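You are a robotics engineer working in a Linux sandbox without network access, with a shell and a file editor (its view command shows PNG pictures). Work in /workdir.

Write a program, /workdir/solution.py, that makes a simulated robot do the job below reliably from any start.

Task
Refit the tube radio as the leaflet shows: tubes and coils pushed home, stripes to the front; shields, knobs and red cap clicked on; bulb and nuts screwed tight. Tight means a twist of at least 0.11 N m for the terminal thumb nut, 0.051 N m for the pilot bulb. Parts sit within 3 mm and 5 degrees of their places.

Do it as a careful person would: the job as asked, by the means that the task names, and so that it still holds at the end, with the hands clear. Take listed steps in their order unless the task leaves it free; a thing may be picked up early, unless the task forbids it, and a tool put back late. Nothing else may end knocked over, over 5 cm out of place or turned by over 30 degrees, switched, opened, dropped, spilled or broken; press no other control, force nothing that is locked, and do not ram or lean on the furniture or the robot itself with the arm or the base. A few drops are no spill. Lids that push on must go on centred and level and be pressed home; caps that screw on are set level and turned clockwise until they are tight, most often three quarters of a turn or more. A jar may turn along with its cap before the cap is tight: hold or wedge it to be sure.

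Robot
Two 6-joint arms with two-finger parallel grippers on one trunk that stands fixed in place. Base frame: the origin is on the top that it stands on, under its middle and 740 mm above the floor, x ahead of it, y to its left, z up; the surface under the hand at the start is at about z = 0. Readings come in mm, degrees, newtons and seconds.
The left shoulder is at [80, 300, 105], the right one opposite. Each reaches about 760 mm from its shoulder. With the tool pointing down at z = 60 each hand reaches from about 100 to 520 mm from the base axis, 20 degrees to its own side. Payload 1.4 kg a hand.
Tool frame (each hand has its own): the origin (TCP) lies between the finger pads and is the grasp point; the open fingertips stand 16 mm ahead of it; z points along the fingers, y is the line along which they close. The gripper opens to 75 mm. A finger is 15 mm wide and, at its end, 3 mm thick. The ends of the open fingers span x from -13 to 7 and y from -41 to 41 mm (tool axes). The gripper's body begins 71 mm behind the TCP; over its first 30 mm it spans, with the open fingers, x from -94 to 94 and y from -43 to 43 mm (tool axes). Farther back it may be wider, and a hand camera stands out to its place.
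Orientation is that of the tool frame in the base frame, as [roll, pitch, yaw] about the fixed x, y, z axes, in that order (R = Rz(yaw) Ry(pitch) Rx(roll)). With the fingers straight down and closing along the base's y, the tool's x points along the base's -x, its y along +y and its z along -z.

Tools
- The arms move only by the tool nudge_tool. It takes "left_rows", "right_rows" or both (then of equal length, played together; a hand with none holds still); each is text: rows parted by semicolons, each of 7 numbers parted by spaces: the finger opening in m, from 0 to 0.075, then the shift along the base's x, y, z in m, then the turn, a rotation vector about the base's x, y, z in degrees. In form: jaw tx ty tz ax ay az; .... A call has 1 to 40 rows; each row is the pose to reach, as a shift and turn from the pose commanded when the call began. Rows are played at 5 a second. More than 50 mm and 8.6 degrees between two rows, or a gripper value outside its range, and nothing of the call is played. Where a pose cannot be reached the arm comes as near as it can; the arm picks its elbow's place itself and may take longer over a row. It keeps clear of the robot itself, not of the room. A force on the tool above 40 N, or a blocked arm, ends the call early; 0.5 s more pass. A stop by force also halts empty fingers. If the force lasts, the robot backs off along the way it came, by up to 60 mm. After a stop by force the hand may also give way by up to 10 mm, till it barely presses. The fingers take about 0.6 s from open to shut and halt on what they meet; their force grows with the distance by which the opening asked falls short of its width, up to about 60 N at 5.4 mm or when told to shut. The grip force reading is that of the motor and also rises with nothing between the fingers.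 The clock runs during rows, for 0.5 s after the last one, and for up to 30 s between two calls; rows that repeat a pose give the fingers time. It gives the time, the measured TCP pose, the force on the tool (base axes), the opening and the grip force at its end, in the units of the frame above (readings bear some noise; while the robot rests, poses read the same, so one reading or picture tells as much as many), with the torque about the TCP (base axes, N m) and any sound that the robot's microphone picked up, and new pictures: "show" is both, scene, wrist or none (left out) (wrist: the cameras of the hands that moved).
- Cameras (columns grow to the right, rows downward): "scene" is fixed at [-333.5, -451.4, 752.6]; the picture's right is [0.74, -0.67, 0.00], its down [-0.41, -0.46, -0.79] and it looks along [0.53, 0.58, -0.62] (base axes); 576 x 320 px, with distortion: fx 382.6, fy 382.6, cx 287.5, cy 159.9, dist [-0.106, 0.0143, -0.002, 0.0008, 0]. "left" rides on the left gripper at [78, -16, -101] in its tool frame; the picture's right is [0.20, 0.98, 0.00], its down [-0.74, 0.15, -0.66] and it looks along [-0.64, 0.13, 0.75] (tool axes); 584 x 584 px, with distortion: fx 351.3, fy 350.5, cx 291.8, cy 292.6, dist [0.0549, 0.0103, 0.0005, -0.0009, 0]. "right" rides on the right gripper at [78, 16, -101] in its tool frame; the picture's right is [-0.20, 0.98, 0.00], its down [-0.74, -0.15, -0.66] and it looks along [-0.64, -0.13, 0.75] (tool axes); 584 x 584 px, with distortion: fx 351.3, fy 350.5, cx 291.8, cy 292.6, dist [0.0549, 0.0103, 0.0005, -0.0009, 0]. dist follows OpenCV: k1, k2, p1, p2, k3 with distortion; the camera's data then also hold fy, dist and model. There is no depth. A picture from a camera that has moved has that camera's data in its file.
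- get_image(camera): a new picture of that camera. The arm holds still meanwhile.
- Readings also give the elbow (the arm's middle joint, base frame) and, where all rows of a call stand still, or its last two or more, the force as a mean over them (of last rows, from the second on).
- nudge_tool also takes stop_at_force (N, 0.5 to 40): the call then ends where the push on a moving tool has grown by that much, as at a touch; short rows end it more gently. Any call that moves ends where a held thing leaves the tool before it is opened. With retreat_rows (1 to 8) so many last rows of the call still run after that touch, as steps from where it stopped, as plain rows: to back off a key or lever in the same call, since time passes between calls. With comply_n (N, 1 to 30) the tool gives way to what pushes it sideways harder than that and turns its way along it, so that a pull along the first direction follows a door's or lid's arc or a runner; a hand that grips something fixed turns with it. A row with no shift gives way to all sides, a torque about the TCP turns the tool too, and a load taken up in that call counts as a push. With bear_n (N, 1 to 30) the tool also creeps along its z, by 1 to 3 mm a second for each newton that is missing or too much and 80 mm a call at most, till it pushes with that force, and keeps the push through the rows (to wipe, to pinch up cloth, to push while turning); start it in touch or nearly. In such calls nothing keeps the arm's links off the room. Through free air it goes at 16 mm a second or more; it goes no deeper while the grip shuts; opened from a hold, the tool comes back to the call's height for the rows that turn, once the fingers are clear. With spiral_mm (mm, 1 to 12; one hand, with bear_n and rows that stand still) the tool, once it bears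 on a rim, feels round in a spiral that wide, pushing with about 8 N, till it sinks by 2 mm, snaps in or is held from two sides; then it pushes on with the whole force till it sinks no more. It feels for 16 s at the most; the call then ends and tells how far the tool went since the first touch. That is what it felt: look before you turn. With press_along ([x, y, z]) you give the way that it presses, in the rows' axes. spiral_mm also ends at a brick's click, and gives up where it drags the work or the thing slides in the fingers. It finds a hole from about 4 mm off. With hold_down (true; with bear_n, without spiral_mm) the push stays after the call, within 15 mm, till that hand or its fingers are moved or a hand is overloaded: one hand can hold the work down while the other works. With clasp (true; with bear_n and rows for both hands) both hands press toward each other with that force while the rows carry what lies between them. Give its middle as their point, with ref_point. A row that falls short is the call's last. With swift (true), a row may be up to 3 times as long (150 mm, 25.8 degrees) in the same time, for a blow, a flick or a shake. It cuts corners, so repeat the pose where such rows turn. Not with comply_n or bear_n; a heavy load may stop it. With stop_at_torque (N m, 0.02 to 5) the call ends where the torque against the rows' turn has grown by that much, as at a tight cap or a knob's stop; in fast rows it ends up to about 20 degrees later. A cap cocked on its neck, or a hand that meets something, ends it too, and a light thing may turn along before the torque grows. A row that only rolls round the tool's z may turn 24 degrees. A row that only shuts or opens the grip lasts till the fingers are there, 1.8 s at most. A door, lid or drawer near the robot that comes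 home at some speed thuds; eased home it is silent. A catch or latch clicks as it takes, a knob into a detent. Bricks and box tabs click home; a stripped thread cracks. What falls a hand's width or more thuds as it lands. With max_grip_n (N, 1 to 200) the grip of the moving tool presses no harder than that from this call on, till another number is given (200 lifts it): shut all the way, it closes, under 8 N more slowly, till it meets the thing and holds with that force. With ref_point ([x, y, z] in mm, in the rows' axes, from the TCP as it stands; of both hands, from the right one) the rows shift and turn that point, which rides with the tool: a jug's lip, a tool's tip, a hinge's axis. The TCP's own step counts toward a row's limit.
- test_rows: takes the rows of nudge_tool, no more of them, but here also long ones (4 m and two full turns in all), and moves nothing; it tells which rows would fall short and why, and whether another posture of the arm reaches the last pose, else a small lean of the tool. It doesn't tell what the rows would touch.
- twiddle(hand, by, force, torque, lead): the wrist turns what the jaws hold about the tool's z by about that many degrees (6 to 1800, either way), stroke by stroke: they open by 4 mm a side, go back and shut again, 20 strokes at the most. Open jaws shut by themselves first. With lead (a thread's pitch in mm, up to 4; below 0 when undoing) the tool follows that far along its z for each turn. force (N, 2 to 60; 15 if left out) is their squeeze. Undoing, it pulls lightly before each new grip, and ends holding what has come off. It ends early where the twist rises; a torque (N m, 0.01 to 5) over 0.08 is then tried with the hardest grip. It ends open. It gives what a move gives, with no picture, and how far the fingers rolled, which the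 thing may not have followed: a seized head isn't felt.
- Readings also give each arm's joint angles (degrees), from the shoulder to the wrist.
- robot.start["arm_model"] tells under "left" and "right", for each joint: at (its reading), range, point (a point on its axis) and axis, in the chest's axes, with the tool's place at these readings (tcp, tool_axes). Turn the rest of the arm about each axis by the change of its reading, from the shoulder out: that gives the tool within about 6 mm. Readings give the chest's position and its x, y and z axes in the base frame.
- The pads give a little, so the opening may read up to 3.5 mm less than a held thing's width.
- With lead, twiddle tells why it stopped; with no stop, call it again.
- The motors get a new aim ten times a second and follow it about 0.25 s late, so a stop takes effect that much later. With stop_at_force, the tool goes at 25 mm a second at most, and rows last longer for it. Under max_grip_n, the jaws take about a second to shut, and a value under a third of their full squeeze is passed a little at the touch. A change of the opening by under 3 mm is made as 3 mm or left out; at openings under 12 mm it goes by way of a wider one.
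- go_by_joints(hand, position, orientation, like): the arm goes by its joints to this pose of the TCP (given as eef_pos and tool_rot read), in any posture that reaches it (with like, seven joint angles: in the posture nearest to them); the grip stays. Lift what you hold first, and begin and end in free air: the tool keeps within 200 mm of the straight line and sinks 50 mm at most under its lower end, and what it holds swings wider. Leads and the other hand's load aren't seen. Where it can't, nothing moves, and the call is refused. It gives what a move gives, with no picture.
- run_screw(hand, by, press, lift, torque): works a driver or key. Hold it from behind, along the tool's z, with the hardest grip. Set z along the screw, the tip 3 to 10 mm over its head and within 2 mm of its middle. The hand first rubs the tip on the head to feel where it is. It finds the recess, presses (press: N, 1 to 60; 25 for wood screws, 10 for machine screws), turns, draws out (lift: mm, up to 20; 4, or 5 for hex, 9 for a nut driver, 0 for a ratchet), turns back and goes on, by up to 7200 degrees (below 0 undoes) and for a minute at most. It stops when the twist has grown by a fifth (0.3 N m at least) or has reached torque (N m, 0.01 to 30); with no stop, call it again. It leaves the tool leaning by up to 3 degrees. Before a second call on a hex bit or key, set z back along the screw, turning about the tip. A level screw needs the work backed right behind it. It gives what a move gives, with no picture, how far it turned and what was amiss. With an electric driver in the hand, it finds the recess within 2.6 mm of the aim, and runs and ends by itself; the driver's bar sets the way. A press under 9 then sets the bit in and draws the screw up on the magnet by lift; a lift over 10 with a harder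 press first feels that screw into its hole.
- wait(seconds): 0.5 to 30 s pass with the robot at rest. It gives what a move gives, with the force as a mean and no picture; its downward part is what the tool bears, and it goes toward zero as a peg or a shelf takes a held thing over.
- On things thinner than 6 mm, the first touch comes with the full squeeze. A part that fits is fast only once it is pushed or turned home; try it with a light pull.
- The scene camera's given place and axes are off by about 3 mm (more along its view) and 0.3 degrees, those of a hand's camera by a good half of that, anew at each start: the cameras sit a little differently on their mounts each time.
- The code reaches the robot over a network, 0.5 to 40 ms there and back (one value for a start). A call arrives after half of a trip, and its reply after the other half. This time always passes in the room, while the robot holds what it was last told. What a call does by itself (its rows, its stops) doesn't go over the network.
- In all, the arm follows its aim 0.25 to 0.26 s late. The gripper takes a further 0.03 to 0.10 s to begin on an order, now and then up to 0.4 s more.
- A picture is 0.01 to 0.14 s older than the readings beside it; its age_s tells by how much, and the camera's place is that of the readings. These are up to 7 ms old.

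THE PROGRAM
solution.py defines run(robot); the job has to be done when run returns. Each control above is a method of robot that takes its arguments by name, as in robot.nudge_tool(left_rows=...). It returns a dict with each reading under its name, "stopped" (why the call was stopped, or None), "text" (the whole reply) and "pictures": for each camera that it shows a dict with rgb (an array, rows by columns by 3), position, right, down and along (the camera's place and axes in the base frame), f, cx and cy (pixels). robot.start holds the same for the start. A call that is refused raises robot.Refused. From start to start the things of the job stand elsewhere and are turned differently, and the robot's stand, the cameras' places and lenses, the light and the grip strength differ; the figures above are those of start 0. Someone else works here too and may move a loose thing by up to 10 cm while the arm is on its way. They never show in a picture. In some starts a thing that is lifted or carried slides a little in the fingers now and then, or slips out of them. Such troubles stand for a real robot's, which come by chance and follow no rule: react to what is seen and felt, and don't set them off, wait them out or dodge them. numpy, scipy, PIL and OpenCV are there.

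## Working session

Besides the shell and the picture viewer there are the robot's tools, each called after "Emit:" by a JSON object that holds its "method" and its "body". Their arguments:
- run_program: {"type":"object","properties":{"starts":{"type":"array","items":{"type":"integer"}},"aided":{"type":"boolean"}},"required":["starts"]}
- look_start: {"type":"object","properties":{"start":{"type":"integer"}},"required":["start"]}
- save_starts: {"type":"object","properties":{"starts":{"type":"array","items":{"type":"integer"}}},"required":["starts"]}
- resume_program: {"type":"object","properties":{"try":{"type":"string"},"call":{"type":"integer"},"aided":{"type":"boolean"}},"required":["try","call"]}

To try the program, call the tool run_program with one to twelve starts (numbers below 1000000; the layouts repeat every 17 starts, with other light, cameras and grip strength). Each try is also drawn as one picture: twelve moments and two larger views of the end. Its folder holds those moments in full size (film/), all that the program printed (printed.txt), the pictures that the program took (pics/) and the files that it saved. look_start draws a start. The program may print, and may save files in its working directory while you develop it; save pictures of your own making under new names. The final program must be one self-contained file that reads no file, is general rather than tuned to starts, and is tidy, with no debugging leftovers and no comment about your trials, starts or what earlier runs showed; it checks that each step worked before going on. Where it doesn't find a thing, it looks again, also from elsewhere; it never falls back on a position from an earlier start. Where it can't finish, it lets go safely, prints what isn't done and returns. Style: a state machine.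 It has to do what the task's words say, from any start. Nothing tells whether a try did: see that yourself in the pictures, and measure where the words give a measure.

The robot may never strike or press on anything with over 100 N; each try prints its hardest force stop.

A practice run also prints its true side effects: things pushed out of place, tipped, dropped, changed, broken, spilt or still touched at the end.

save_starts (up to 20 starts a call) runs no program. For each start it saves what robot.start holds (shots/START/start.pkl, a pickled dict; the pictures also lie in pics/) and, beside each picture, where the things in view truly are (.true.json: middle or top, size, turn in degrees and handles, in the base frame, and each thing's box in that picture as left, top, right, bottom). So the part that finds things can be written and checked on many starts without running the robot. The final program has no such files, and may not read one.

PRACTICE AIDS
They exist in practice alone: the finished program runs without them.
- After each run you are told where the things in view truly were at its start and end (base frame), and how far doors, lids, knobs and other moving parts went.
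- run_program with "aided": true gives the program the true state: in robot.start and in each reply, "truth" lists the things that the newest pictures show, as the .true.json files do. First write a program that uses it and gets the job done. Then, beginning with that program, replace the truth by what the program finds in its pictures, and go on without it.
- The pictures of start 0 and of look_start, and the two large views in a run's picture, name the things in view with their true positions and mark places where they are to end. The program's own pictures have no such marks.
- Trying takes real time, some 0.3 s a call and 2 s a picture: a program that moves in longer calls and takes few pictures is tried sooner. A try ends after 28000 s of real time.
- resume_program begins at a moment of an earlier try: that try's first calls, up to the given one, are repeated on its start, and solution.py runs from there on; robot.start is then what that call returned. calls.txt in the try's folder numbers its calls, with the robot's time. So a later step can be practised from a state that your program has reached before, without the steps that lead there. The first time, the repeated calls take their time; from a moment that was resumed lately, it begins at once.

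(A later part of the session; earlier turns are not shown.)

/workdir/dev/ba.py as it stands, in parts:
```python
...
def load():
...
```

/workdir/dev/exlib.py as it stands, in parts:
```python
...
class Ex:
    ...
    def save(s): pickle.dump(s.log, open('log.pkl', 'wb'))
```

```bash
cd /workdir/dev; export OMP_NUM_THREADS=1 OPENBLAS_NUM_THREADS=1; cat build.py; python build.py final; ls -la /workdir/solution.py final_053.py; wc -l /workdir/solution.py; awk 'length>120' /workdir/solution.py | wc -l; grep -nE "open\(|pickle|np\.load|imread|imwrite|truth|\.save\(" /workdir/solution.py; python -m pyflakes /workdir/solution.py 2>/dev/null | head; diff final_053.py /workdir/solution.py
```

```text
import glob,sys
src='\n\n'.join(open(f).read() for f in sorted(glob.glob('/workdir/src/*.py')))
open('/workdir/dev/sol.py','w').write(src)
if len(sys.argv)>1:
    extra=[] if sys.argv[1]=='final' else sys.argv[1:]
    open('/workdir/solution.py','w').write(src+''.join('\n\n'+open('/workdir/dev/'+e+'.py').read() for e in extra))
-rw-r--r-- 1 agent agent 126840 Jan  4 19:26 /workdir/solution.py
-rw-r--r-- 1 agent agent 126023 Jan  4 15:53 final_053.py
2520 /workdir/solution.py
0
1448:    def in_the_open(self, arm, joints):
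1465:            joints, eyes = only((joints, eyes), self.in_the_open(arm, joints))
1528:        joints = joints[self.in_the_open(arm, joints)][:300]
471,474c471,474
<     """mica: the discs' radius and heights; silver: the corners of the mirrored top."""
<     disc, low, high = mica
<     outline = ((0, 0, colour), (base, 0, colour), (base, 23, ''), (4, 24, ''), (4, low, ''),
<                (disc, low, ''), (disc / 2, low + 0.5, ''), (disc / 2, high - 0.5, ''),
---
>     """base and mica discs: radius, lower and upper height; silver: the corners of the mirrored top."""
>     (radius, foot, top), (disc, low, high) = base, mica
>     outline = ((0, foot, colour), (radius, foot, colour), (radius, top, ''), (4, top + 1, ''), (4, low, ''),
>                (disc, low, 'any'), (0.7 * disc, low + 0.2, ''), (0.7 * disc, high - 0.5, ''),
496c496
<               ((62, 2), (64, 9), (42, 4)), 0, 7, 75, post=18, side_grips=(10, 26, 72),
---
>               ((62, 2), (64, 9), (42, 4)), 0, 6.5, 75, post=18, side_grips=(10, 26, 72),
501c501
< SLIM_TUBE = tube('slim tube', 'dark', LIGHT, 14, (10, 30, 57), ((11.5, 67), (7, 72.5), (0, 74)),
---
> SLIM_TUBE = tube('slim tube', 'dark', LIGHT, (14, 0.8, 21.5), (9.2, 28.7, 56.7), ((11.5, 67), (7, 72.5), (0, 74)),
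503c503
< POWER_TUBE = tube('power tube', 'brown', LIGHT, 16, (13.5, 36, 75), ((13, 89), (8, 96), (0, 97)),
---
> POWER_TUBE = tube('power tube', 'brown', LIGHT, (16, 1.3, 21.8), (13.6, 38, 75.3), ((13, 89), (8, 96), (0, 97)),
505c505
< RECTIFIER = tube('rectifier tube', LIGHT, 'red', 16, (15.5, 37, 78), ((12.5, 94.5), (6, 99.5), (0, 100)),
---
> RECTIFIER = tube('rectifier tube', LIGHT, 'red', (16, 1.7, 22), (15.5, 39.3, 78), ((14, 95.6), (6, 99.5), (0, 100)),
1903a1904,1910
>     def refuge(self, arm, hold):
>         """The free place on which the part is best set down from this hold."""
>         self.add_stations()
>         goals = (np.array(self.frames[2:])[:, None] @ SPINS).reshape(-1, 4, 4)
>         tops = np.array([self.kind.extent(goal)[1] for goal in goals])
>         return goals[np.argmin(access_costs(arm, goals @ hold, tops, self.kind.opening, self.blocks[arm], 1))]
> 
2085,2086c2092,2094
<         match = match_part(kind, frame, [view], self.play_in_fingers(0.7, 1.5), (6, 4, 2), blocks)
<         wide = self.play_in_fingers(4, 8)
---
>         narrow, wide = self.play_in_fingers(0.7, 1.5), self.play_in_fingers(4, 8)
>         match = max((match_part(kind, frame, [view], narrow, reaches, blocks) for reaches in ((3, 2, 2), (6, 4, 2))),
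>                     key=lambda other: other.found)
2383a2392,2395
>     def planner(self):
>         regrip = REGRIP + max(0, self.moves[self.step] - 6)
>         return Planner(self.bench, self.part, self.home, self.shunned[self.kind], regrip)
> 
2388,2389c2400
<         regrip = REGRIP + max(0, self.moves[self.step] - 6)
<         move = Planner(self.bench, self.part, self.home, self.shunned[self.kind], regrip).next_move()
---
>         move = self.planner().next_move()
2465c2476
<         """Put a carried part back, open the hand and take it clear."""
---
>         """Put a carried part back, or else on a free place, open the hand and take it clear."""
2469c2480,2481
<             grip.carry(grip.origin)
---
>             self.part.frame = grip.origin
>             grip.carry(grip.origin if grip.setbacks < 2 else self.planner().refuge(grip.arm, grip.hold))
```

```bash
cd /workdir/dev; cp /workdir/solution.py final_056.py; rm -rf src_056; cp -r /workdir/src src_056; python -c "import ast;ast.parse(open('/workdir/solution.py').read());print('ok')"
```

```text
ok
```

Emit:
{"method": "run_program", "body": {"starts": [244,245,246,247,248,249,250,251,252,253,254,255]}}

```text
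start 244: the program ran to its end; ended at 2281 s after 2694 calls; force stops 0; side effects: none; picture: runs/056_start244/film.png
truly, at the start (base frame, mm): terminal thumb nut middle [125.0, -2.0, 7.0], turned 57.0 degrees; terminal thumb nut middle [105.0, -86.0, 7.0], turned -3.0 degrees; red bulb cap middle [313.0, -588.0, 14.0], turned 89.0 degrees; small knob middle [262.0, -463.0, 10.0], turned -3.0 degrees; large knob middle [65.0, -484.0, 10.0], turned -91.0 degrees; small knob middle [596.0, -543.0, 10.0], turned -163.0 degrees; red coil middle [415.0, -550.0, 41.0], turned -90.0 degrees; yellow coil middle [415.0, -610.0, 41.0], turned -90.0 degrees; blue coil middle [415.0, -490.0, 41.0], turned -90.0 degrees; slim tube middle [339.0, 130.0, 50.0], turned -84.0 degrees; slim tube middle [347.0, 61.0, 50.0], turned -84.0 degrees; tube shield middle [149.0, -736.0, 20.0], turned 153.0 degrees; tube shield middle [373.0, -789.0, 20.0], turned 68.0 degrees; power tube middle [405.0, 173.0, 62.0], turned -84.0 degrees; power tube middle [420.0, 33.0, 62.0], turned -84.0 degrees; rectifier tube middle [413.0, 103.0, 63.0], turned -84.0 degrees
truly, at the end (base frame, mm): terminal thumb nut middle [257.0, -138.0, 63.0], turned 137.0 degrees; terminal thumb nut middle [257.0, -88.0, 63.0], turned 46.0 degrees; red bulb cap middle [257.0, -388.0, 70.0], turned -152.0 degrees; small knob middle [257.0, -328.0, 63.0], turned 137.0 degrees; large knob middle [257.0, -264.0, 63.0], turned -92.0 degrees; small knob middle [257.0, -198.0, 63.0], turned -33.0 degrees; red coil middle [323.0, -100.0, 71.0], turned -91.0 degrees; yellow coil middle [323.0, -240.0, 71.0], turned -91.0 degrees; blue coil middle [323.0, -380.0, 71.0], turned -90.0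 degrees; tube shield middle [323.0, -310.0, 91.0], turned -149.0 degrees; tube shield middle [323.0, -170.0, 91.0], turned 170.0 degrees; power tube middle [391.0, -110.0, 92.0], turned -90.0 degrees; power tube middle [391.0, -185.0, 92.0], turned -90.0 degrees; rectifier tube middle [391.0, -265.0, 93.0], turned -90.0 degrees; radio chassis middle [325.0, -240.0, 53.0], turned -90.0 degrees; coil holder middle [415.0, -575.0, 10.0], turned -90.0 degrees
Looking from elsewhere, as there is no free way for the arm.
FASTEN: stopped in row 4 (right hand): the arm was blocked; the commanded pose is now the measured one.
The radio is refitted.

start 245: the program ran to its end; ended at 2206 s after 2466 calls; force stops 0; side effects: none; picture: runs/056_start245/film.png
truly, at the start (base frame, mm): terminal thumb nut middle [228.0, 301.0, 7.0], turned 7.0 degrees; terminal thumb nut middle [147.0, 119.0, 7.0], turned -71.0 degrees; pilot bulb middle [346.0, -472.0, 8.0], turned -62.0 degrees; red bulb cap middle [475.0, -138.0, 14.0], turned 12.0 degrees; small knob middle [290.0, -473.0, 10.0], turned -33.0 degrees; large knob middle [171.0, -376.0, 10.0], turned 62.0 degrees; small knob middle [315.0, -557.0, 10.0], turned 170.0 degrees; red coil middle [465.0, -349.0, 41.0], turned -103.0 degrees; yellow coil middle [452.0, -408.0, 41.0], turned -103.0 degrees; blue coil middle [479.0, -291.0, 41.0], turned -103.0 degrees; slim tube middle [302.0, 311.0, 50.0], turned -91.0 degrees; slim tube middle [301.0, 241.0, 50.0], turned -91.0 degrees; tube shield middle [168.0, -503.0, 20.0], turned 128.0 degrees; tube shield middle [144.0, -123.0, 20.0], turned 79.0 degrees; power tube middle [373.0, 346.0, 62.0], turned -91.0 degrees; power tube middle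 [371.0, 206.0, 62.0], turned -91.0 degrees
truly, at the end (base frame, mm): terminal thumb nut middle [257.0, 112.0, 63.0], turned 63.0 degrees; terminal thumb nut middle [257.0, 62.0, 63.0], turned -119.0 degrees; red bulb cap middle [257.0, -188.0, 70.0], turned -122.0 degrees; small knob middle [257.0, -128.0, 63.0], turned -33.0 degrees; large knob middle [257.0, -64.0, 63.0], turned -168.0 degrees; small knob middle [257.0, 2.0, 63.0], turned 170.0 degrees; red coil middle [323.0, 100.0, 71.0], turned -90.0 degrees; yellow coil middle [323.0, -40.0, 71.0], turned -90.0 degrees; blue coil middle [323.0, -180.0, 71.0], turned -91.0 degrees; tube shield middle [323.0, -110.0, 91.0], turned -163.0 degrees; tube shield middle [323.0, 30.0, 91.0], turned -169.0 degrees; power tube middle [391.0, 90.0, 92.0], turned -90.0 degrees; power tube middle [392.0, 15.0, 92.0], turned -90.0 degrees; rectifier tube middle [391.0, -65.0, 93.0], turned -90.0 degrees; tube holder middle [337.0, 276.0, 10.0], turned -91.0 degrees; coil holder middle [460.0, -374.0, 10.0], turned -103.0 degrees
The radio is refitted.

start 246: the program ran to its end; ended at 2074 s after 2427 calls; force stops 0; side effects: none; picture: runs/056_start246/film.png
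truly, at the start (base frame, mm): terminal thumb nut middle [478.0, 248.0, 7.0], turned 165.0 degrees; terminal thumb nut middle [515.0, 435.0, 7.0], turned -120.0 degrees; pilot bulb middle [228.0, -333.0, 8.0], turned 147.0 degrees; red bulb cap middle [229.0, -175.0, 14.0], turned -43.0 degrees; small knob middle [426.0, -227.0, 10.0], turned 178.0 degrees; large knob middle [293.0, -412.0, 10.0], turned -77.0 degrees; small knob middle [498.0, -224.0, 10.0], turned 19.0 degrees; red coil middle [324.0, -160.0, 41.0], turned -74.0 degrees; yellow coil middle [340.0, -217.0, 41.0], turned -74.0 degrees; blue coil middle [307.0, -102.0, 41.0], turned -74.0 degrees; slim tube middle [310.0, 513.0, 50.0], turned -95.0 degrees; slim tube middle [304.0, 443.0, 50.0], turned -95.0 degrees; tube shield middle [121.0, -133.0, 20.0], turned 17.0 degrees; tube shield middle [475.0, -102.0, 20.0], turned 86.0 degrees; power tube middle [383.0, 541.0, 62.0], turned -95.0 degrees; power tube middle [370.0, 402.0, 62.0], turned -95.0 degrees
truly, at the end (base frame, mm): terminal thumb nut middle [257.0, 312.0, 63.0], turned 96.0 degrees; terminal thumb nut middle [257.0, 262.0, 63.0], turned 120.0 degrees; red bulb cap middle [257.0, 12.0, 70.0], turned -159.0 degrees; small knob middle [257.0, 72.0, 63.0], turned -162.0 degrees; large knob middle [257.0, 136.0, 63.0], turned -8.0 degrees; small knob middle [257.0, 202.0, 63.0], turned 60.0 degrees; red coil middle [323.0, 300.0, 71.0], turned -91.0 degrees; yellow coil middle [323.0, 160.0, 71.0], turned -89.0 degrees; blue coil middle [323.0, 20.0, 71.0], turned -90.0 degrees; tube shield middle [323.0, 90.0, 91.0], turned 8.0 degrees; tube shield middle [323.0, 230.0, 91.0], turned -103.0 degrees; power tube middle [391.0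, 215.0, 92.0], turned -90.0 degrees; power tube middle [391.0, 290.0, 92.0], turned -90.0 degrees; rectifier tube middle [392.0, 135.0, 93.0], turned -90.0 degrees; tube holder middle [342.0, 475.0, 10.0], turned -95.0 degrees; coil holder middle [330.0, -184.0, 10.0], turned -74.0 degrees
Looking from elsewhere, as there is no free way for the arm.
The radio is refitted.

start 247: the program ran to its end; ended at 2193 s after 2547 calls; force stops 0; side effects: none; picture: runs/056_start247/film.png
truly, at the start (base frame, mm): terminal thumb nut middle [478.0, 251.0, 7.0], turned -2.0 degrees; terminal thumb nut middle [97.0, 452.0, 7.0], turned 172.0 degrees; pilot bulb middle [301.0, -74.0, 8.0], turned 18.0 degrees; red bulb cap middle [112.0, -82.0, 14.0], turned -133.0 degrees; large knob middle [267.0, -135.0, 10.0], turned 57.0 degrees; small knob middle [228.0, -52.0, 10.0], turned 35.0 degrees; red coil middle [404.0, -55.0, 41.0], turned -89.0 degrees; yellow coil middle [405.0, -115.0, 41.0], turned -89.0 degrees; blue coil middle [404.0, 5.0, 41.0], turned -89.0 degrees; slim tube middle [241.0, 634.0, 50.0], turned -81.0 degrees; slim tube middle [252.0, 565.0, 50.0], turned -81.0 degrees; tube shield middle [143.0, 35.0, 20.0], turned -28.0 degrees; tube shield middle [379.0, -269.0, 20.0], turned 30.0 degrees; power tube middle [305.0, 679.0, 62.0], turned -81.0 degrees; power tube middle [327.0, 541.0, 62.0], turned -81.0 degrees; rectifier tube middle [316.0, 610.0, 63.0], turned -81.0 degrees
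truly, at the end (base frame, mm): terminal thumb nut middle [257.0, 412.0, 63.0], turned -133.0 degrees; terminal thumb nut middle [257.0, 362.0, 63.0], turned 162.0 degrees; red bulb cap middle [257.0, 112.0, 70.0], turned -93.0 degrees; small knob middle [257.0, 302.0, 63.0], turned 42.0 degrees; large knob middle [257.0, 236.0, 63.0], turned 167.0 degrees; small knob middle [257.0, 172.0, 63.0], turned 34.0 degrees; red coil middle [323.0, 400.0, 71.0], turned -91.0 degrees; yellow coil middle [323.0, 260.0, 71.0], turned -91.0 degrees; blue coil middle [323.0, 120.0, 71.0], turned -89.0 degrees; tube shield middle [323.0, 190.0, 91.0], turned 172.0 degrees; tube shield middle [323.0, 330.0, 91.0], turned -65.0 degrees; power tube middle [392.0, 390.0, 92.0], turned -90.0 degrees; power tube middle [392.0, 315.0, 92.0], turned -90.0 degrees; rectifier tube middle [392.0, 235.0, 93.0], turned -90.0 degrees; tube holder middle [281.0, 605.0, 10.0], turned -81.0 degrees; coil holder middle [405.0, -80.0, 10.0], turned -89.0 degrees
Looking from elsewhere, as there is no free way for the arm.
The radio is refitted.

start 248: the program ran to its end; ended at 2503 s after 2883 calls; force stops 1, the hardest at 40 N; side effects: none; picture: runs/056_start248/film.png
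truly, at the start (base frame, mm): terminal thumb nut middle [474.0, 351.0, 7.0], turned 115.0 degrees; terminal thumb nut middle [128.0, 181.0, 7.0], turned -151.0 degrees; pilot bulb middle [266.0, -410.0, 8.0], turned -108.0 degrees; red bulb cap middle [283.0, -293.0, 14.0], turned -145.0 degrees; large knob middle [126.0, -219.0, 10.0], turned -19.0 degrees; small knob middle [475.0, -70.0, 10.0], turned 108.0 degrees; red coil middle [406.0, -187.0, 41.0], turned -89.0 degrees; yellow coil middle [408.0, -247.0, 41.0], turned -89.0 degrees; blue coil middle [405.0, -127.0, 41.0], turned -89.0 degrees; slim tube middle [315.0, 436.0, 50.0], turned -56.0 degrees; tube shield middle [135.0, -26.0, 20.0], turned -125.0 degrees; tube shield middle [286.0, -204.0, 20.0], turned 5.0 degrees; power tube middle [392.0, 446.0, 62.0], turned -56.0 degrees; rectifier tube middle [353.0, 504.0, 63.0], turned -56.0 degrees; coil holder middle [407.0, -212.0, 10.0], turned -89.0 degrees; radio chassis middle [325.0, 110.0, 53.0], turned -90.0 degrees
truly, at the end (base frame, mm): terminal thumb nut middle [257.0, 262.0, 63.0], turned 56.0 degrees; terminal thumb nut middle [257.0, 212.0, 63.0], turned -134.0 degrees; small knob middle [257.0, 22.0, 63.0], turned 81.0 degrees; large knob middle [257.0, 86.0, 63.0], turned 139.0 degrees; small knob middle [257.0, 152.0, 63.0], turned 85.0 degrees; red coil middle [323.0, 250.0, 71.0], turned -89.0 degrees; yellow coil middle [323.0, 110.0, 71.0], turned -90.0 degrees; tube shield middle [323.0, 40.0, 91.0], turned -178.0 degrees; tube shield middle [323.0, 180.0, 91.0], turned -30.0 degrees; power tube middle [391.0, 165.0, 92.0], turned -90.0 degrees; power tube middle [391.0, 240.0, 92.0], turned -90.0 degrees; rectifier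 tube middle [391.0, 85.0, 93.0], turned -90.0 degrees; tube holder middle [324.0, 485.0, 10.0], turned -56.0 degrees; coil holder middle [407.0, -212.0, 10.0], turned -89.0 degrees
FASTEN: stopped in row 4 (left hand): the force on the tool passed its limit at 40 N (the readings are from after the stop); the commanded pose is now the measured one.
The radio is refitted.

start 249: the program ran to its end; ended at 2265 s after 2576 calls; force stops 1, the hardest at 40 N; side effects: none; picture: runs/056_start249/film.png
truly, at the start (base frame, mm): terminal thumb nut middle [133.0, -47.0, 7.0], turned 123.0 degrees; terminal thumb nut middle [89.0, -154.0, 7.0], turned -24.0 degrees; pilot bulb middle [299.0, -654.0, 8.0], turned -120.0 degrees; red bulb cap middle [140.0, -606.0, 14.0], turned -83.0 degrees; small knob middle [148.0, -391.0, 10.0], turned 113.0 degrees; large knob middle [415.0, -769.0, 10.0], turned -86.0 degrees; small knob middle [160.0, -764.0, 10.0], turned 129.0 degrees; red coil middle [379.0, -532.0, 41.0], turned -86.0 degrees; yellow coil middle [383.0, -592.0, 41.0], turned -86.0 degrees; blue coil middle [375.0, -472.0, 41.0], turned -86.0 degrees; slim tube middle [374.0, 135.0, 50.0], turned -115.0 degrees; slim tube middle [344.0, 72.0, 50.0], turned -115.0 degrees; tube shield middle [484.0, -675.0, 20.0], turned -110.0 degrees; tube shield middle [157.0, -512.0, 20.0], turned -103.0 degrees; power tube middle [452.0, 137.0, 62.0], turned -115.0 degrees; power tube middle [393.0, 10.0, 62.0], turned -115.0 degrees
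truly, at the end (base frame, mm): terminal thumb nut middle [257.0, -138.0, 63.0], turned 155.0 degrees; terminal thumb nut middle [257.0, -88.0, 63.0], turned -96.0 degrees; red bulb cap middle [257.0, -388.0, 70.0], turned -119.0 degrees; small knob middle [257.0, -198.0, 63.0], turned -167.0 degrees; large knob middle [257.0, -264.0, 63.0], turned -96.0 degrees; small knob middle [257.0, -328.0, 63.0], turned -42.0 degrees; red coil middle [323.0, -100.0, 71.0], turned -91.0 degrees; yellow coil middle [323.0, -240.0, 71.0], turned -91.0 degrees; blue coil middle [323.0, -380.0, 71.0], turned -90.0 degrees; tube shield middle [323.0, -310.0, 91.0], turned -138.0 degrees; tube shield middle [323.0, -170.0, 91.0], turned -149.0 degrees; power tube middle [392.0, -185.0, 92.0], turned -90.0 degrees; power tube middle [392.0, -110.0, 92.0], turned -90.0 degrees; rectifier tube middle [391.0, -265.0, 93.0], turned -90.0 degrees; coil holder middle [381.0, -557.0, 10.0], turned -86.0 degrees; radio chassis middle [325.0, -240.0, 53.0], turned -90.0 degrees
FASTEN: stopped in row 6 (right hand): the force on the tool passed its limit at 40 N (the readings are from after the stop); the commanded pose is now the measured one.
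The radio is refitted.

start 250: the program ran to its end; ended at 2300 s after 2617 calls; force stops 1, the hardest at 40 N; side effects: none; picture: runs/056_start250/film.png
truly, at the start (base frame, mm): terminal thumb nut middle [488.0, 247.0, 7.0], turned -123.0 degrees; pilot bulb middle [365.0, -319.0, 8.0], turned -27.0 degrees; red bulb cap middle [254.0, -21.0, 14.0], turned 51.0 degrees; small knob middle [127.0, 12.0, 10.0], turned -129.0 degrees; large knob middle [168.0, -105.0, 10.0], turned 84.0 degrees; small knob middle [324.0, -171.0, 10.0], turned 23.0 degrees; red coil middle [411.0, -132.0, 41.0], turned -88.0 degrees; yellow coil middle [412.0, -192.0, 41.0], turned -88.0 degrees; blue coil middle [409.0, -72.0, 41.0], turned -88.0 degrees; slim tube middle [189.0, 587.0, 50.0], turned -61.0 degrees; tube shield middle [504.0, -165.0, 20.0], turned 2.0 degrees; tube shield middle [532.0, -56.0, 20.0], turned -43.0 degrees; power tube middle [232.0, 652.0, 62.0], turned -61.0 degrees; radio chassis middle [325.0, 210.0, 53.0], turned -90.0 degrees; coil holder middle [411.0, -157.0, 10.0], turned -88.0 degrees; leaflet middle [619.0, 230.0, 133.0], turned -90.0 degrees
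truly, at the end (base frame, mm): terminal thumb nut middle [257.0, 362.0, 63.0], turned 180.0 degrees; terminal thumb nut middle [257.0, 312.0, 63.0], turned -148.0 degrees; red bulb cap middle [257.0, 62.0, 70.0], turned 171.0 degrees; small knob middle [257.0, 252.0, 63.0], turned -69.0 degrees; large knob middle [257.0, 186.0, 63.0], turned 83.0 degrees; small knob middle [257.0, 122.0, 63.0], turned 141.0 degrees; red coil middle [323.0, 350.0, 71.0], turned -91.0 degrees; yellow coil middle [323.0, 210.0, 71.0], turned -89.0 degrees; blue coil middle [323.0, 70.0, 71.0], turned -89.0 degrees; tube shield middle [323.0, 140.0, 91.0], turned 48.0 degrees; tube shield middle [323.0, 280.0, 91.0], turned -130.0 degrees; power tube middle [392.0, 340.0, 92.0], turned -90.0 degrees; power tube middle [391.0, 265.0, 92.0], turned -90.0 degrees; rectifier tube middle [392.0, 185.0, 93.0], turned -90.0 degrees; tube holder middle [236.0, 574.0, 10.0], turned -61.0 degrees; coil holder middle [411.0, -157.0, 10.0], turned -88.0 degrees
Looking from elsewhere, as there is no free way for the arm.
FASTEN: stopped in row 4 (left hand): the force on the tool passed its limit at 40 N (the readings are from after the stop); the commanded pose is now the measured one.
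The radio is refitted.

start 251: the program ran to its end; ended at 2130 s after 2474 calls; force stops 0; side effects: none; picture: runs/056_start251/film.png
truly, at the start (base frame, mm): terminal thumb nut middle [137.0, 182.0, 7.0], turned 81.0 degrees; terminal thumb nut middle [435.0, 192.0, 7.0], turned 45.0 degrees; red bulb cap middle [317.0, -318.0, 14.0], turned -21.0 degrees; small knob middle [474.0, -537.0, 10.0], turned -86.0 degrees; small knob middle [503.0, -338.0, 10.0], turned -10.0 degrees; red coil middle [414.0, -350.0, 41.0], turned -90.0 degrees; yellow coil middle [415.0, -410.0, 41.0], turned -90.0 degrees; blue coil middle [415.0, -290.0, 41.0], turned -90.0 degrees; slim tube middle [233.0, 233.0, 50.0], turned -94.0 degrees; tube shield middle [116.0, -123.0, 20.0], turned 104.0 degrees; tube shield middle [223.0, -294.0, 20.0], turned -30.0 degrees; power tube middle [311.0, 332.0, 62.0], turned -94.0 degrees; power tube middle [300.0, 193.0, 62.0], turned -94.0 degrees; rectifier tube middle [305.0, 262.0, 63.0], turned -94.0 degrees; coil holder middle [415.0, -375.0, 10.0], turned -90.0 degrees; tube holder middle [270.0, 265.0, 10.0], turned -94.0 degrees
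truly, at the end (base frame, mm): terminal thumb nut middle [257.0, 62.0, 63.0], turned 61.0 degrees; terminal thumb nut middle [257.0, 112.0, 63.0], turned 16.0 degrees; red bulb cap middle [257.0, -188.0, 70.0], turned 149.0 degrees; small knob middle [257.0, -128.0, 63.0], turned 74.0 degrees; large knob middle [257.0, -64.0, 63.0], turned -66.0 degrees; small knob middle [257.0, 2.0, 63.0], turned -11.0 degrees; red coil middle [323.0, 100.0, 71.0], turned -90.0 degrees; yellow coil middle [323.0, -40.0, 71.0], turned -91.0 degrees; blue coil middle [323.0, -180.0, 71.0], turned -91.0 degrees; slim tube middle [323.0, 30.0, 80.0], turned -90.0 degrees; tube shield middle [323.0, 30.0, 91.0], turned -171.0 degrees; tube shield middle [323.0, -110.0, 91.0], turned 170.0 degrees; power tube middle [392.0, 90.0, 92.0], turned -90.0 degrees; power tube middle [392.0, 15.0, 92.0], turned -90.0 degrees; rectifier tube middle [392.0, -65.0, 93.0], turned -90.0 degrees; tube holder middle [270.0, 265.0, 10.0], turned -94.0 degrees
The radio is refitted.

start 252: the program ran to its end; ended at 2294 s after 2799 calls; force stops 0; side effects: none; picture: runs/056_start252/film.png
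truly, at the start (base frame, mm): terminal thumb nut middle [102.0, 166.0, 7.0], turned 92.0 degrees; terminal thumb nut middle [249.0, 615.0, 7.0], turned 79.0 degrees; red bulb cap middle [232.0, -142.0, 14.0], turned 83.0 degrees; small knob middle [173.0, -165.0, 10.0], turned 8.0 degrees; large knob middle [471.0, -276.0, 10.0], turned 127.0 degrees; small knob middle [277.0, -201.0, 10.0], turned -76.0 degrees; red coil middle [365.0, -200.0, 41.0], turned -90.0 degrees; yellow coil middle [365.0, -260.0, 41.0], turned -90.0 degrees; slim tube middle [259.0, 455.0, 50.0], turned -81.0 degrees; slim tube middle [270.0, 386.0, 50.0], turned -81.0 degrees; tube shield middle [255.0, -309.0, 20.0], turned -168.0 degrees; tube shield middle [383.0, -390.0, 20.0], turned -95.0 degrees; power tube middle [323.0, 501.0, 62.0], turned -81.0 degrees; power tube middle [345.0, 363.0, 62.0], turned -81.0 degrees; rectifier tube middle [334.0, 432.0, 63.0], turned -81.0 degrees; coil holder middle [365.0, -225.0, 10.0], turned -90.0 degrees
truly, at the end (base frame, mm): terminal thumb nut middle [207.0, 262.0, 63.0], turned 142.0 degrees; terminal thumb nut middle [207.0, 212.0, 63.0], turned 86.0 degrees; red coil middle [273.0, 250.0, 71.0], turned -90.0 degrees; yellow coil middle [273.0, 110.0, 71.0], turned -90.0 degrees; slim tube middle [273.0, 180.0, 80.0], turned -90.0 degrees; tube shield middle [273.0, 40.0, 91.0], turned -170.0 degrees; tube shield middle [273.0, 180.0, 91.0], turned -20.0 degrees; power tube middle [341.0, 240.0, 92.0], turned -90.0 degrees; power tube middle [341.0, 165.0, 92.0], turned -90.0 degrees; rectifier tube middle [341.0, 85.0, 93.0], turned -90.0 degrees; tube holder middle [299.0, 426.0, 10.0], turned -81.0 degrees; coil holder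 middle [365.0, -225.0, 10.0], turned -90.0 degrees
The radio is refitted.

start 253: the program ran to its end; ended at 2445 s after 2873 calls; force stops 2, the hardest at 40 N; side effects: none; picture: runs/056_start253/film.png
truly, at the start (base frame, mm): terminal thumb nut middle [529.0, 705.0, 7.0], turned -143.0 degrees; terminal thumb nut middle [244.0, 552.0, 7.0], turned 165.0 degrees; pilot bulb middle [196.0, 47.0, 8.0], turned -169.0 degrees; small knob middle [276.0, -55.0, 10.0], turned -170.0 degrees; large knob middle [268.0, -130.0, 10.0], turned -152.0 degrees; small knob middle [129.0, 45.0, 10.0], turned -42.0 degrees; red coil middle [415.0, -100.0, 41.0], turned -90.0 degrees; yellow coil middle [409.0, -297.0, 17.0], turned 83.0 degrees; blue coil middle [415.0, -40.0, 41.0], turned -90.0 degrees; slim tube middle [379.0, 567.0, 50.0], turned -87.0 degrees; slim tube middle [383.0, 497.0, 50.0], turned -87.0 degrees; tube shield middle [115.0, -71.0, 20.0], turned 129.0 degrees; tube shield middle [271.0, -244.0, 20.0], turned 67.0 degrees; power tube middle [448.0, 605.0, 62.0], turned -87.0 degrees; power tube middle [454.0, 465.0, 62.0], turned -87.0 degrees; rectifier tube middle [451.0, 535.0, 63.0], turned -87.0 degrees
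truly, at the end (base frame, mm): terminal thumb nut middle [257.0, 362.0, 63.0], turned -146.0 degrees; terminal thumb nut middle [257.0, 312.0, 63.0], turned -146.0 degrees; small knob middle [257.0, 252.0, 63.0], turned -170.0 degrees; large knob middle [257.0, 186.0, 63.0], turned -12.0 degrees; red coil middle [323.0, 350.0, 71.0], turned -91.0 degrees; yellow coil middle [323.0, 210.0, 71.0], turned -89.0 degrees; tube shield middle [323.0, 280.0, 91.0], turned -30.0 degrees; power tube middle [392.0, 340.0, 92.0], turned -90.0 degrees; power tube middle [391.0, 265.0, 92.0], turned -90.0 degrees; rectifier tube middle [391.0, 185.0, 93.0], turned -90.0 degrees; tube holder middle [416.0, 534.0, 10.0], turned -87.0 degrees; radio chassis middle [325.0, 210.0, 53.0], turned -90.0 degrees; coil holder middle [415.0, -125.0, 10.0], turned -90.0 degrees; speaker middle [630.0, -350.0, 80.0], turned -102.0 degrees
Looking from elsewhere, as there is no free way for the arm.
INSERT: the stripe of the yellow coil does not show.
FASTEN: stopped in row 4 (left hand): the force on the tool passed its limit at 40 N (the readings are from after the stop); the commanded pose is now the measured one.
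FASTEN: stopped in row 3 (left hand): the force on the tool passed its limit at 40 N (the readings are from after the stop); the commanded pose is now the measured one.
The radio is refitted.

start 254: the program ran to its end; ended at 2120 s after 2522 calls; force stops 0; side effects: none; picture: runs/056_start254/film.png
truly, at the start (base frame, mm): terminal thumb nut middle [491.0, 299.0, 7.0], turned -99.0 degrees; pilot bulb middle [514.0, -173.0, 8.0], turned 23.0 degrees; red bulb cap middle [481.0, 213.0, 14.0], turned 18.0 degrees; small knob middle [175.0, 74.0, 10.0], turned 83.0 degrees; large knob middle [189.0, -211.0, 10.0], turned 136.0 degrees; small knob middle [562.0, 31.0, 10.0], turned -45.0 degrees; red coil middle [381.0, -62.0, 41.0], turned -82.0 degrees; yellow coil middle [389.0, -121.0, 41.0], turned -82.0 degrees; blue coil middle [373.0, -2.0, 41.0], turned -82.0 degrees; tube shield middle [69.0, 120.0, 20.0], turned 158.0 degrees; tube shield middle [229.0, 15.0, 20.0], turned 172.0 degrees; power tube middle [364.0, 544.0, 62.0], turned -83.0 degrees; radio chassis middle [325.0, 260.0, 53.0], turned -90.0 degrees; leaflet middle [619.0, 280.0, 133.0], turned -90.0 degrees; speaker middle [630.0, -300.0, 80.0], turned -102.0 degrees; coil holder middle [384.0, -86.0, 10.0], turned -82.0 degrees
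truly, at the end (base frame, mm): terminal thumb nut middle [257.0, 412.0, 63.0], turned -175.0 degrees; terminal thumb nut middle [257.0, 362.0, 63.0], turned 103.0 degrees; red bulb cap middle [257.0, 112.0, 70.0], turned 104.0 degrees; small knob middle [257.0, 172.0, 63.0], turned -138.0 degrees; large knob middle [257.0, 236.0, 63.0], turned 136.0 degrees; small knob middle [257.0, 302.0, 63.0], turned -46.0 degrees; red coil middle [323.0, 400.0, 71.0], turned -91.0 degrees; yellow coil middle [323.0, 260.0, 71.0], turned -91.0 degrees; blue coil middle [323.0, 120.0, 71.0], turned -90.0 degrees; tube shield middle [323.0, 190.0, 91.0], turned -170.0 degrees; tube shield middle [323.0, 330.0, 91.0], turned 161.0 degrees; power tube middle [391.0, 315.0, 92.0], turned -90.0 degrees; power tube middle [392.0, 390.0, 92.0], turned -90.0 degrees; rectifier tube middle [392.0, 235.0, 93.0], turned -90.0 degrees; tube holder middle [321.0, 609.0, 10.0], turned -83.0 degrees; radio chassis middle [325.0, 260.0, 53.0], turned -90.0 degrees
PICK: the fingers do not get round the thumb nut.
Shoving the thumb nut into the open.
The radio is refitted.

start 255: the program ran to its end; ended at 2376 s after 2758 calls; force stops 0; side effects: none; picture: runs/056_start255/film.png
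truly, at the start (base frame, mm): terminal thumb nut middle [93.0, 448.0, 7.0], turned -171.0 degrees; terminal thumb nut middle [416.0, 471.0, 7.0], turned -54.0 degrees; pilot bulb middle [412.0, -244.0, 8.0], turned -96.0 degrees; red bulb cap middle [462.0, -179.0, 14.0], turned -116.0 degrees; large knob middle [98.0, 82.0, 10.0], turned 169.0 degrees; small knob middle [261.0, -80.0, 10.0], turned 44.0 degrees; red coil middle [360.0, -46.0, 41.0], turned -102.0 degrees; yellow coil middle [347.0, -105.0, 41.0], turned -102.0 degrees; slim tube middle [327.0, 654.0, 50.0], turned -65.0 degrees; slim tube middle [357.0, 591.0, 50.0], turned -65.0 degrees; tube shield middle [159.0, -67.0, 20.0], turned -108.0 degrees; power tube middle [376.0, 716.0, 62.0], turned -65.0 degrees; power tube middle [435.0, 589.0, 62.0], turned -65.0 degrees; rectifier tube middle [405.0, 653.0, 63.0], turned -65.0 degrees; radio chassis middle [325.0, 260.0, 53.0], turned -90.0 degrees; leaflet middle [619.0, 290.0, 133.0], turned -88.0 degrees
truly, at the end (base frame, mm): terminal thumb nut middle [257.0, 362.0, 63.0], turned 109.0 degrees; terminal thumb nut middle [257.0, 412.0, 63.0], turned -173.0 degrees; small knob middle [257.0, 172.0, 63.0], turned -165.0 degrees; large knob middle [257.0, 236.0, 63.0], turned -131.0 degrees; small knob middle [257.0, 302.0, 63.0], turned -176.0 degrees; red coil middle [323.0, 400.0, 71.0], turned -91.0 degrees; yellow coil middle [323.0, 260.0, 71.0], turned -89.0 degrees; blue coil middle [323.0, 120.0, 71.0], turned -90.0 degrees; tube shield middle [323.0, 330.0, 91.0], turned -31.0 degrees; tube shield middle [323.0, 190.0, 91.0], turned 164.0 degrees; power tube middle [392.0, 390.0, 92.0], turned -90.0 degrees; power tube middle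 [392.0, 315.0, 92.0], turned -90.0 degrees; rectifier tube middle [391.0, 235.0, 93.0], turned -90.0 degrees; tube holder middle [374.0, 638.0, 10.0], turned -65.0 degrees; radio chassis middle [325.0, 260.0, 53.0], turned -90.0 degrees; coil holder middle [355.0, -71.0, 10.0], turned -102.0 degrees
PICK: the thumb nut does not show under the hand.
The thumb nut is not where it was.
The radio is refitted.
```

```bash
cd /workdir; export OMP_NUM_THREADS=1 OPENBLAS_NUM_THREADS=1; cat dev/hid.py; ls runs/056_start252 runs/056_start252/film; ls runs/056_start252/pics | tail -8; python dev/hid.py 056 248:325,110:cap,blue 252:275,110:cap,knobL,knob1,knob2,blue 253:325,210:cap,knob1,knob2,blue,sh1,sh2 255:325,260:cap; ls -la pics/pm.png
```

```text
"""usage: hid.py RUN start:cx,cy:names ...  -> pics/pm.png ; latest hand picture that shows each place"""
import sys,glob,json,numpy as np
from PIL import Image,ImageDraw
P=dict(nut1=(-68,152,63),nut2=(-68,102,63),cap=(-68,-148,70),knobL=(-68,-24,63),knob1=(-68,42,63),knob2=(-68,-88,63),blue=(-2,-140,71),yellow=(-2,0,71),red=(-2,140,71),sh1=(-2,70,91),sh2=(-2,-70,91),rect=(66,-25,93),pow1=(66,55,92),pow2=(66,130,92))
tiles=[]
for a in sys.argv[2:]:
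    s,c,names=a.split(':'); c=np.array([*map(float,c.split(',')),0])
    fs=sorted([f for f in glob.glob(f'/workdir/runs/{sys.argv[1]}_start{s}/pics/*.json') if 'scene' not in f],key=lambda f:-int(f.split('/')[-1].split('_')[0]))
    for n in names.split(','):
        for f in fs:
            d=json.load(open(f)); v=c+P[n]-np.array(d['position']); z=v@d['along']
            if z<60 or np.linalg.norm(v)>380: continue
            x,y=d['cx']+d['f']*(v@d['right'])/z,d['cy']+d['f']*(v@d['down'])/z
            if 50<x<534 and 50<y<215:
                r=max(60,d['f']*55/z); im=Image.open(f[:-4]+'png').convert('RGB').crop((x-r,y-r,x+r,y+r)).resize((200,200))
                ImageDraw.Draw(im).text((3,187),f"{s} {n} {f.split('/')[-1][:-5]}",fill='yellow'); tiles.append(im); break
W=Image.new('RGB',(200*min(6,len(tiles)),200*((len(tiles)+5)//6)))
for i,t in enumerate(tiles): W.paste(t,(200*(i%6),200*(i//6)))
W.save('/workdir/pics/pm.png')
runs/056_start252:
calls.txt
film
film.png
pics
printed.txt
solution.py

runs/056_start252/film:
00_0s.png
01_56s.png
02_105s.png
03_196s.png
04_332s.png
05_518s.png
06_766s.png
07_948s.png
08_1173s.png
09_1523s.png
10_1876s.png
11_2294s.png
973_right.json
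973_right.png
981_right.json
981_right.png
987_right.json
987_right.png
991_right.json
991_right.png
-rw-r--r-- 1 agent agent 660994 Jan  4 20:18 pics/pm.png
```

View /workdir/pics/pm.png

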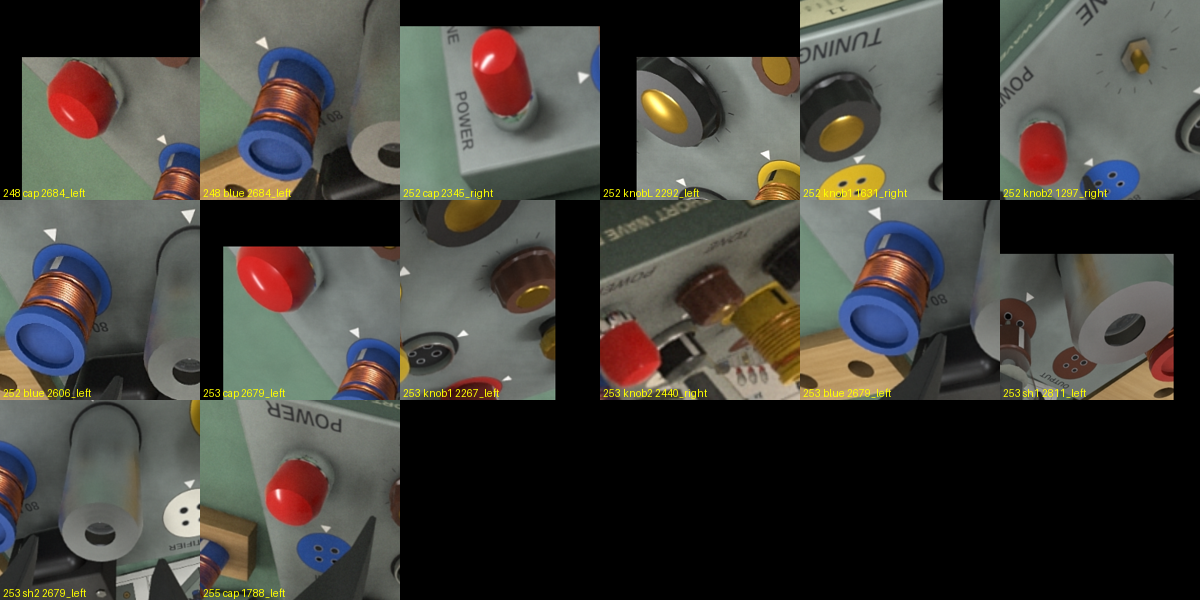

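View /workdir/runs/056_start253/film.png

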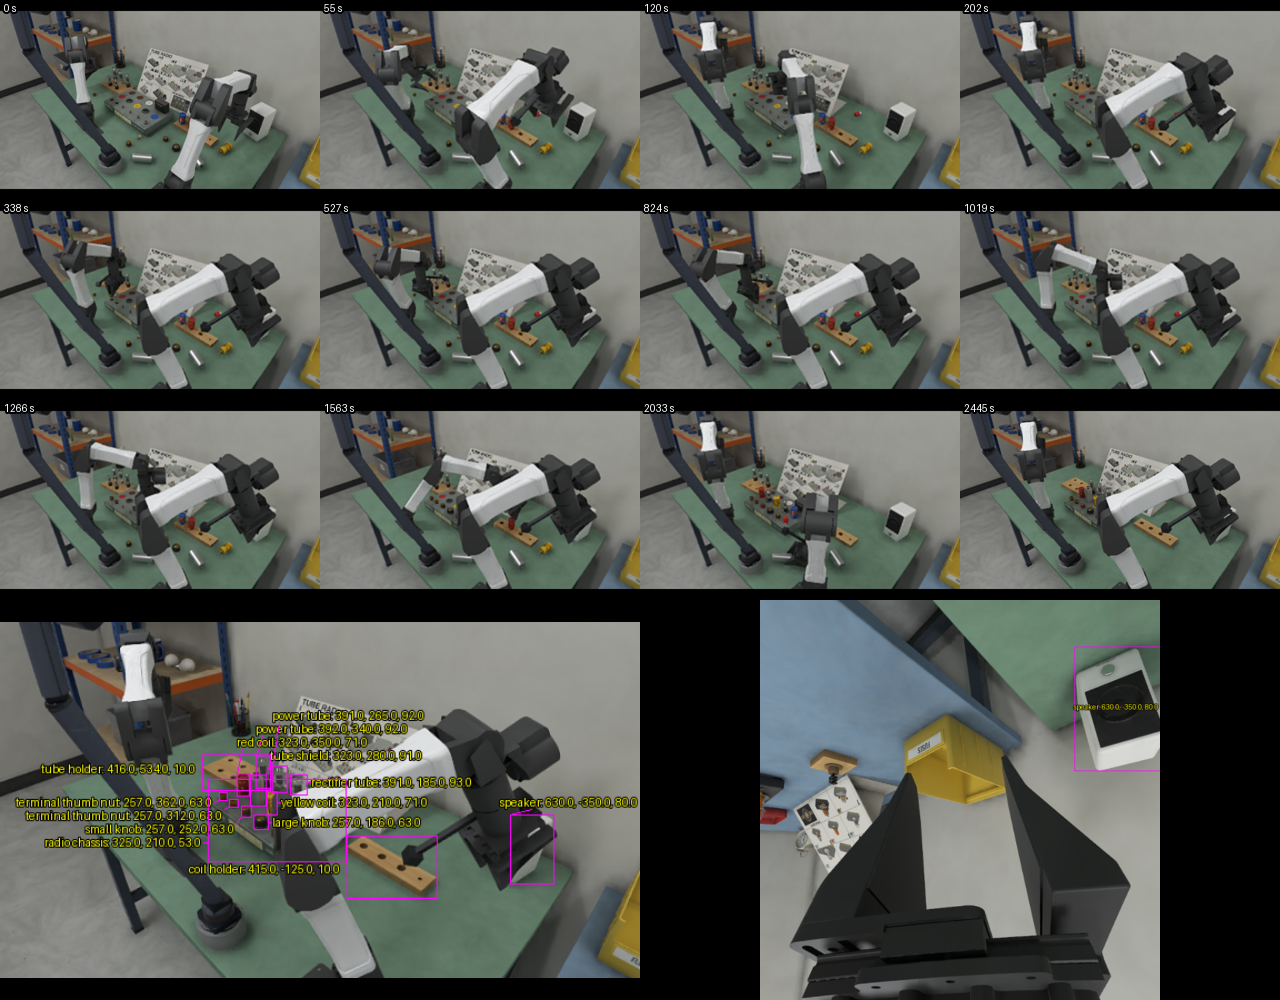

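```bash
cd /workdir; export OMP_NUM_THREADS=1 OPENBLAS_NUM_THREADS=1; cat > dev/hid2.py <<'E'
import sys,glob,json,numpy as np
from PIL import Image,ImageDraw
run,pt=sys.argv[1],np.array([*map(float,sys.argv[2].split(','))])
fs=sorted([f for f in glob.glob(f'/workdir/runs/{run}/pics/*.json') if 'scene' not in f],key=lambda f:-int(f.split('/')[-1].split('_')[0]))
tiles=[]
for f in fs:
    d=json.load(open(f)); v=pt-np.array(d['position']); z=v@d['along']
    if z<60 or np.linalg.norm(v)>450: continue
    x,y=d['cx']+d['f']*(v@d['right'])/z,d['cy']+d['f']*(v@d['down'])/z
    if 15<x<570 and 10<y<330:
        im=Image.open(f[:-4]+'png').convert('RGB'); D=ImageDraw.Draw(im); D.ellipse((x-45,y-45,x+45,y+45),outline='yellow')
        im=im.resize((300,300)); ImageDraw.Draw(im).text((3,287),f.split('/')[-1],fill='yellow'); tiles.append(im)
    if len(tiles)==8: break
W=Image.new('RGB',(1200,600))
for i,t in enumerate(tiles): W.paste(t,(300*(i%4),300*(i//4)))
W.save('/workdir/pics/pm.png')
E
python dev/hid2.py 056_start252 207,22,63; head -3 runs/056_start248/calls.txt; grep -n -iE "stop|block" runs/056_start2*/calls.txt | grep -viE "stop_at_torque|stop_at_force" | cut -c1-220 | head -20
```

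```text
1 0.1 s test_rows
2 0.1 s test_rows
3 1.9 s nudge_tool
```

View /workdir/pics/pm.png

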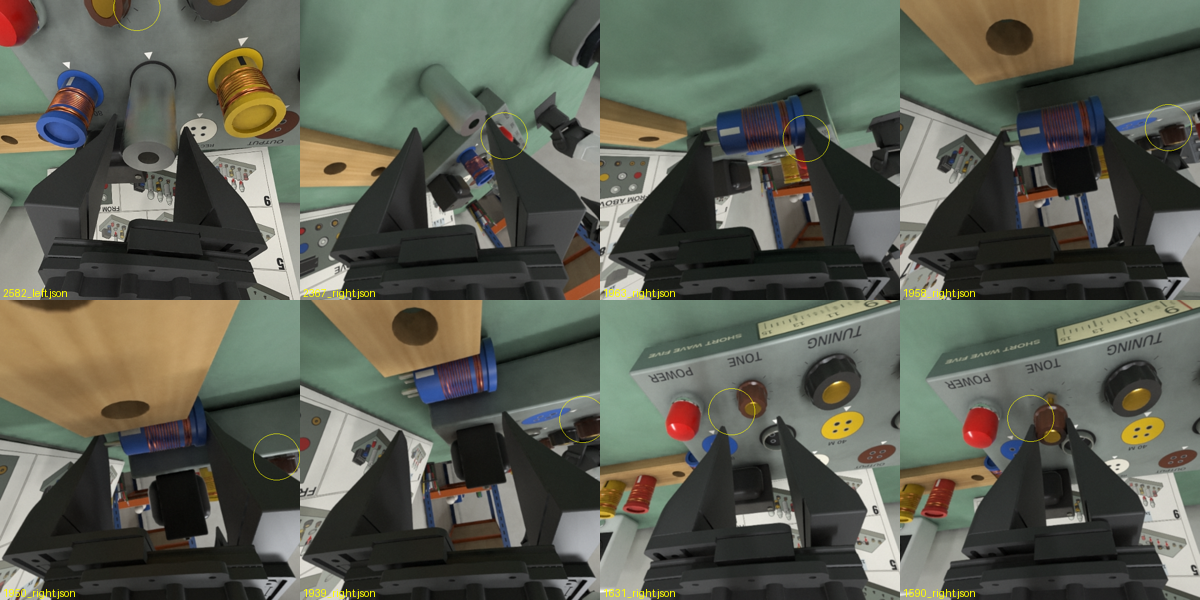

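```bash
cd /workdir; cmp solution.py dev/final_056.py && echo saved; for s in 248 252 253 255; do tail -1 runs/056_start$s/calls.txt; done
cat > dev/peek.py <<'E'
def run(robot):
    seen = {}
    def note(reply):
        truth = reply.get('truth') or []
        items = [t for v in truth.values() for t in v] if isinstance(truth, dict) else truth
        for t in items:
            if 'middle' in t:
                seen[(t['name'], tuple(round(v) for v in t['middle']))] = t.get('turn', t.get('turned'))
    note(robot.get_image(camera='scene'))
    x, y, _ = next(k[1] for k in seen if k[0] == 'yellow coil')
    for dy in (-60, -130):
        for z in (260, 230, 200):
            try:
                robot.go_by_joints(hand='left', position=[x, y + dy, z], orientation=[180, 0, 180])
            except robot.Refused:
                continue
            note(robot.get_image(camera='left'))
            break
    for k in sorted(seen):
        print(k, seen[k], end='; ')
E
cp dev/peek.py solution.py; python - <<'E'
import glob,json
f=glob.glob('/workdir/shots/*/pics/*scene*.true.json')+glob.glob('/workdir/shots/*/*scene*.true.json')
print(f[:1]); print(str(json.load(open(f[0])))[:500] if f else '')
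E
```

```text
saved
2883 2502.7 s nudge_tool
2799 2294.4 s nudge_tool
2873 2445.4 s nudge_tool
2758 2376.1 s nudge_tool
['/workdir/shots/3/pics/000_scene.true.json']
{'time_s': 0.0, 'things': [{'name': 'terminal thumb nut', 'centre': [386.0, 469.0, 7.0], 'size': [22.0, 22.0, 14.0], 'yaw': -74.0, 'tilt': 0, 'foot_top_z': [0.0, 14.0], 'box': [166, 239, 175, 247]}, {'name': 'terminal thumb nut', 'centre': [223.0, 423.0, 7.0], 'size': [22.0, 22.0, 14.0], 'yaw': -162.0, 'tilt': 0, 'foot_top_z': [0.0, 14.0], 'box': [215, 264, 224, 273]}, {'name': 'red bulb cap', 'centre': [125.0, -34.0, 14.0], 'size': [27.0, 27.0, 39.0], 'yaw': 8.0, 'tilt': 90, 'foot_top_z': [0.0,
```

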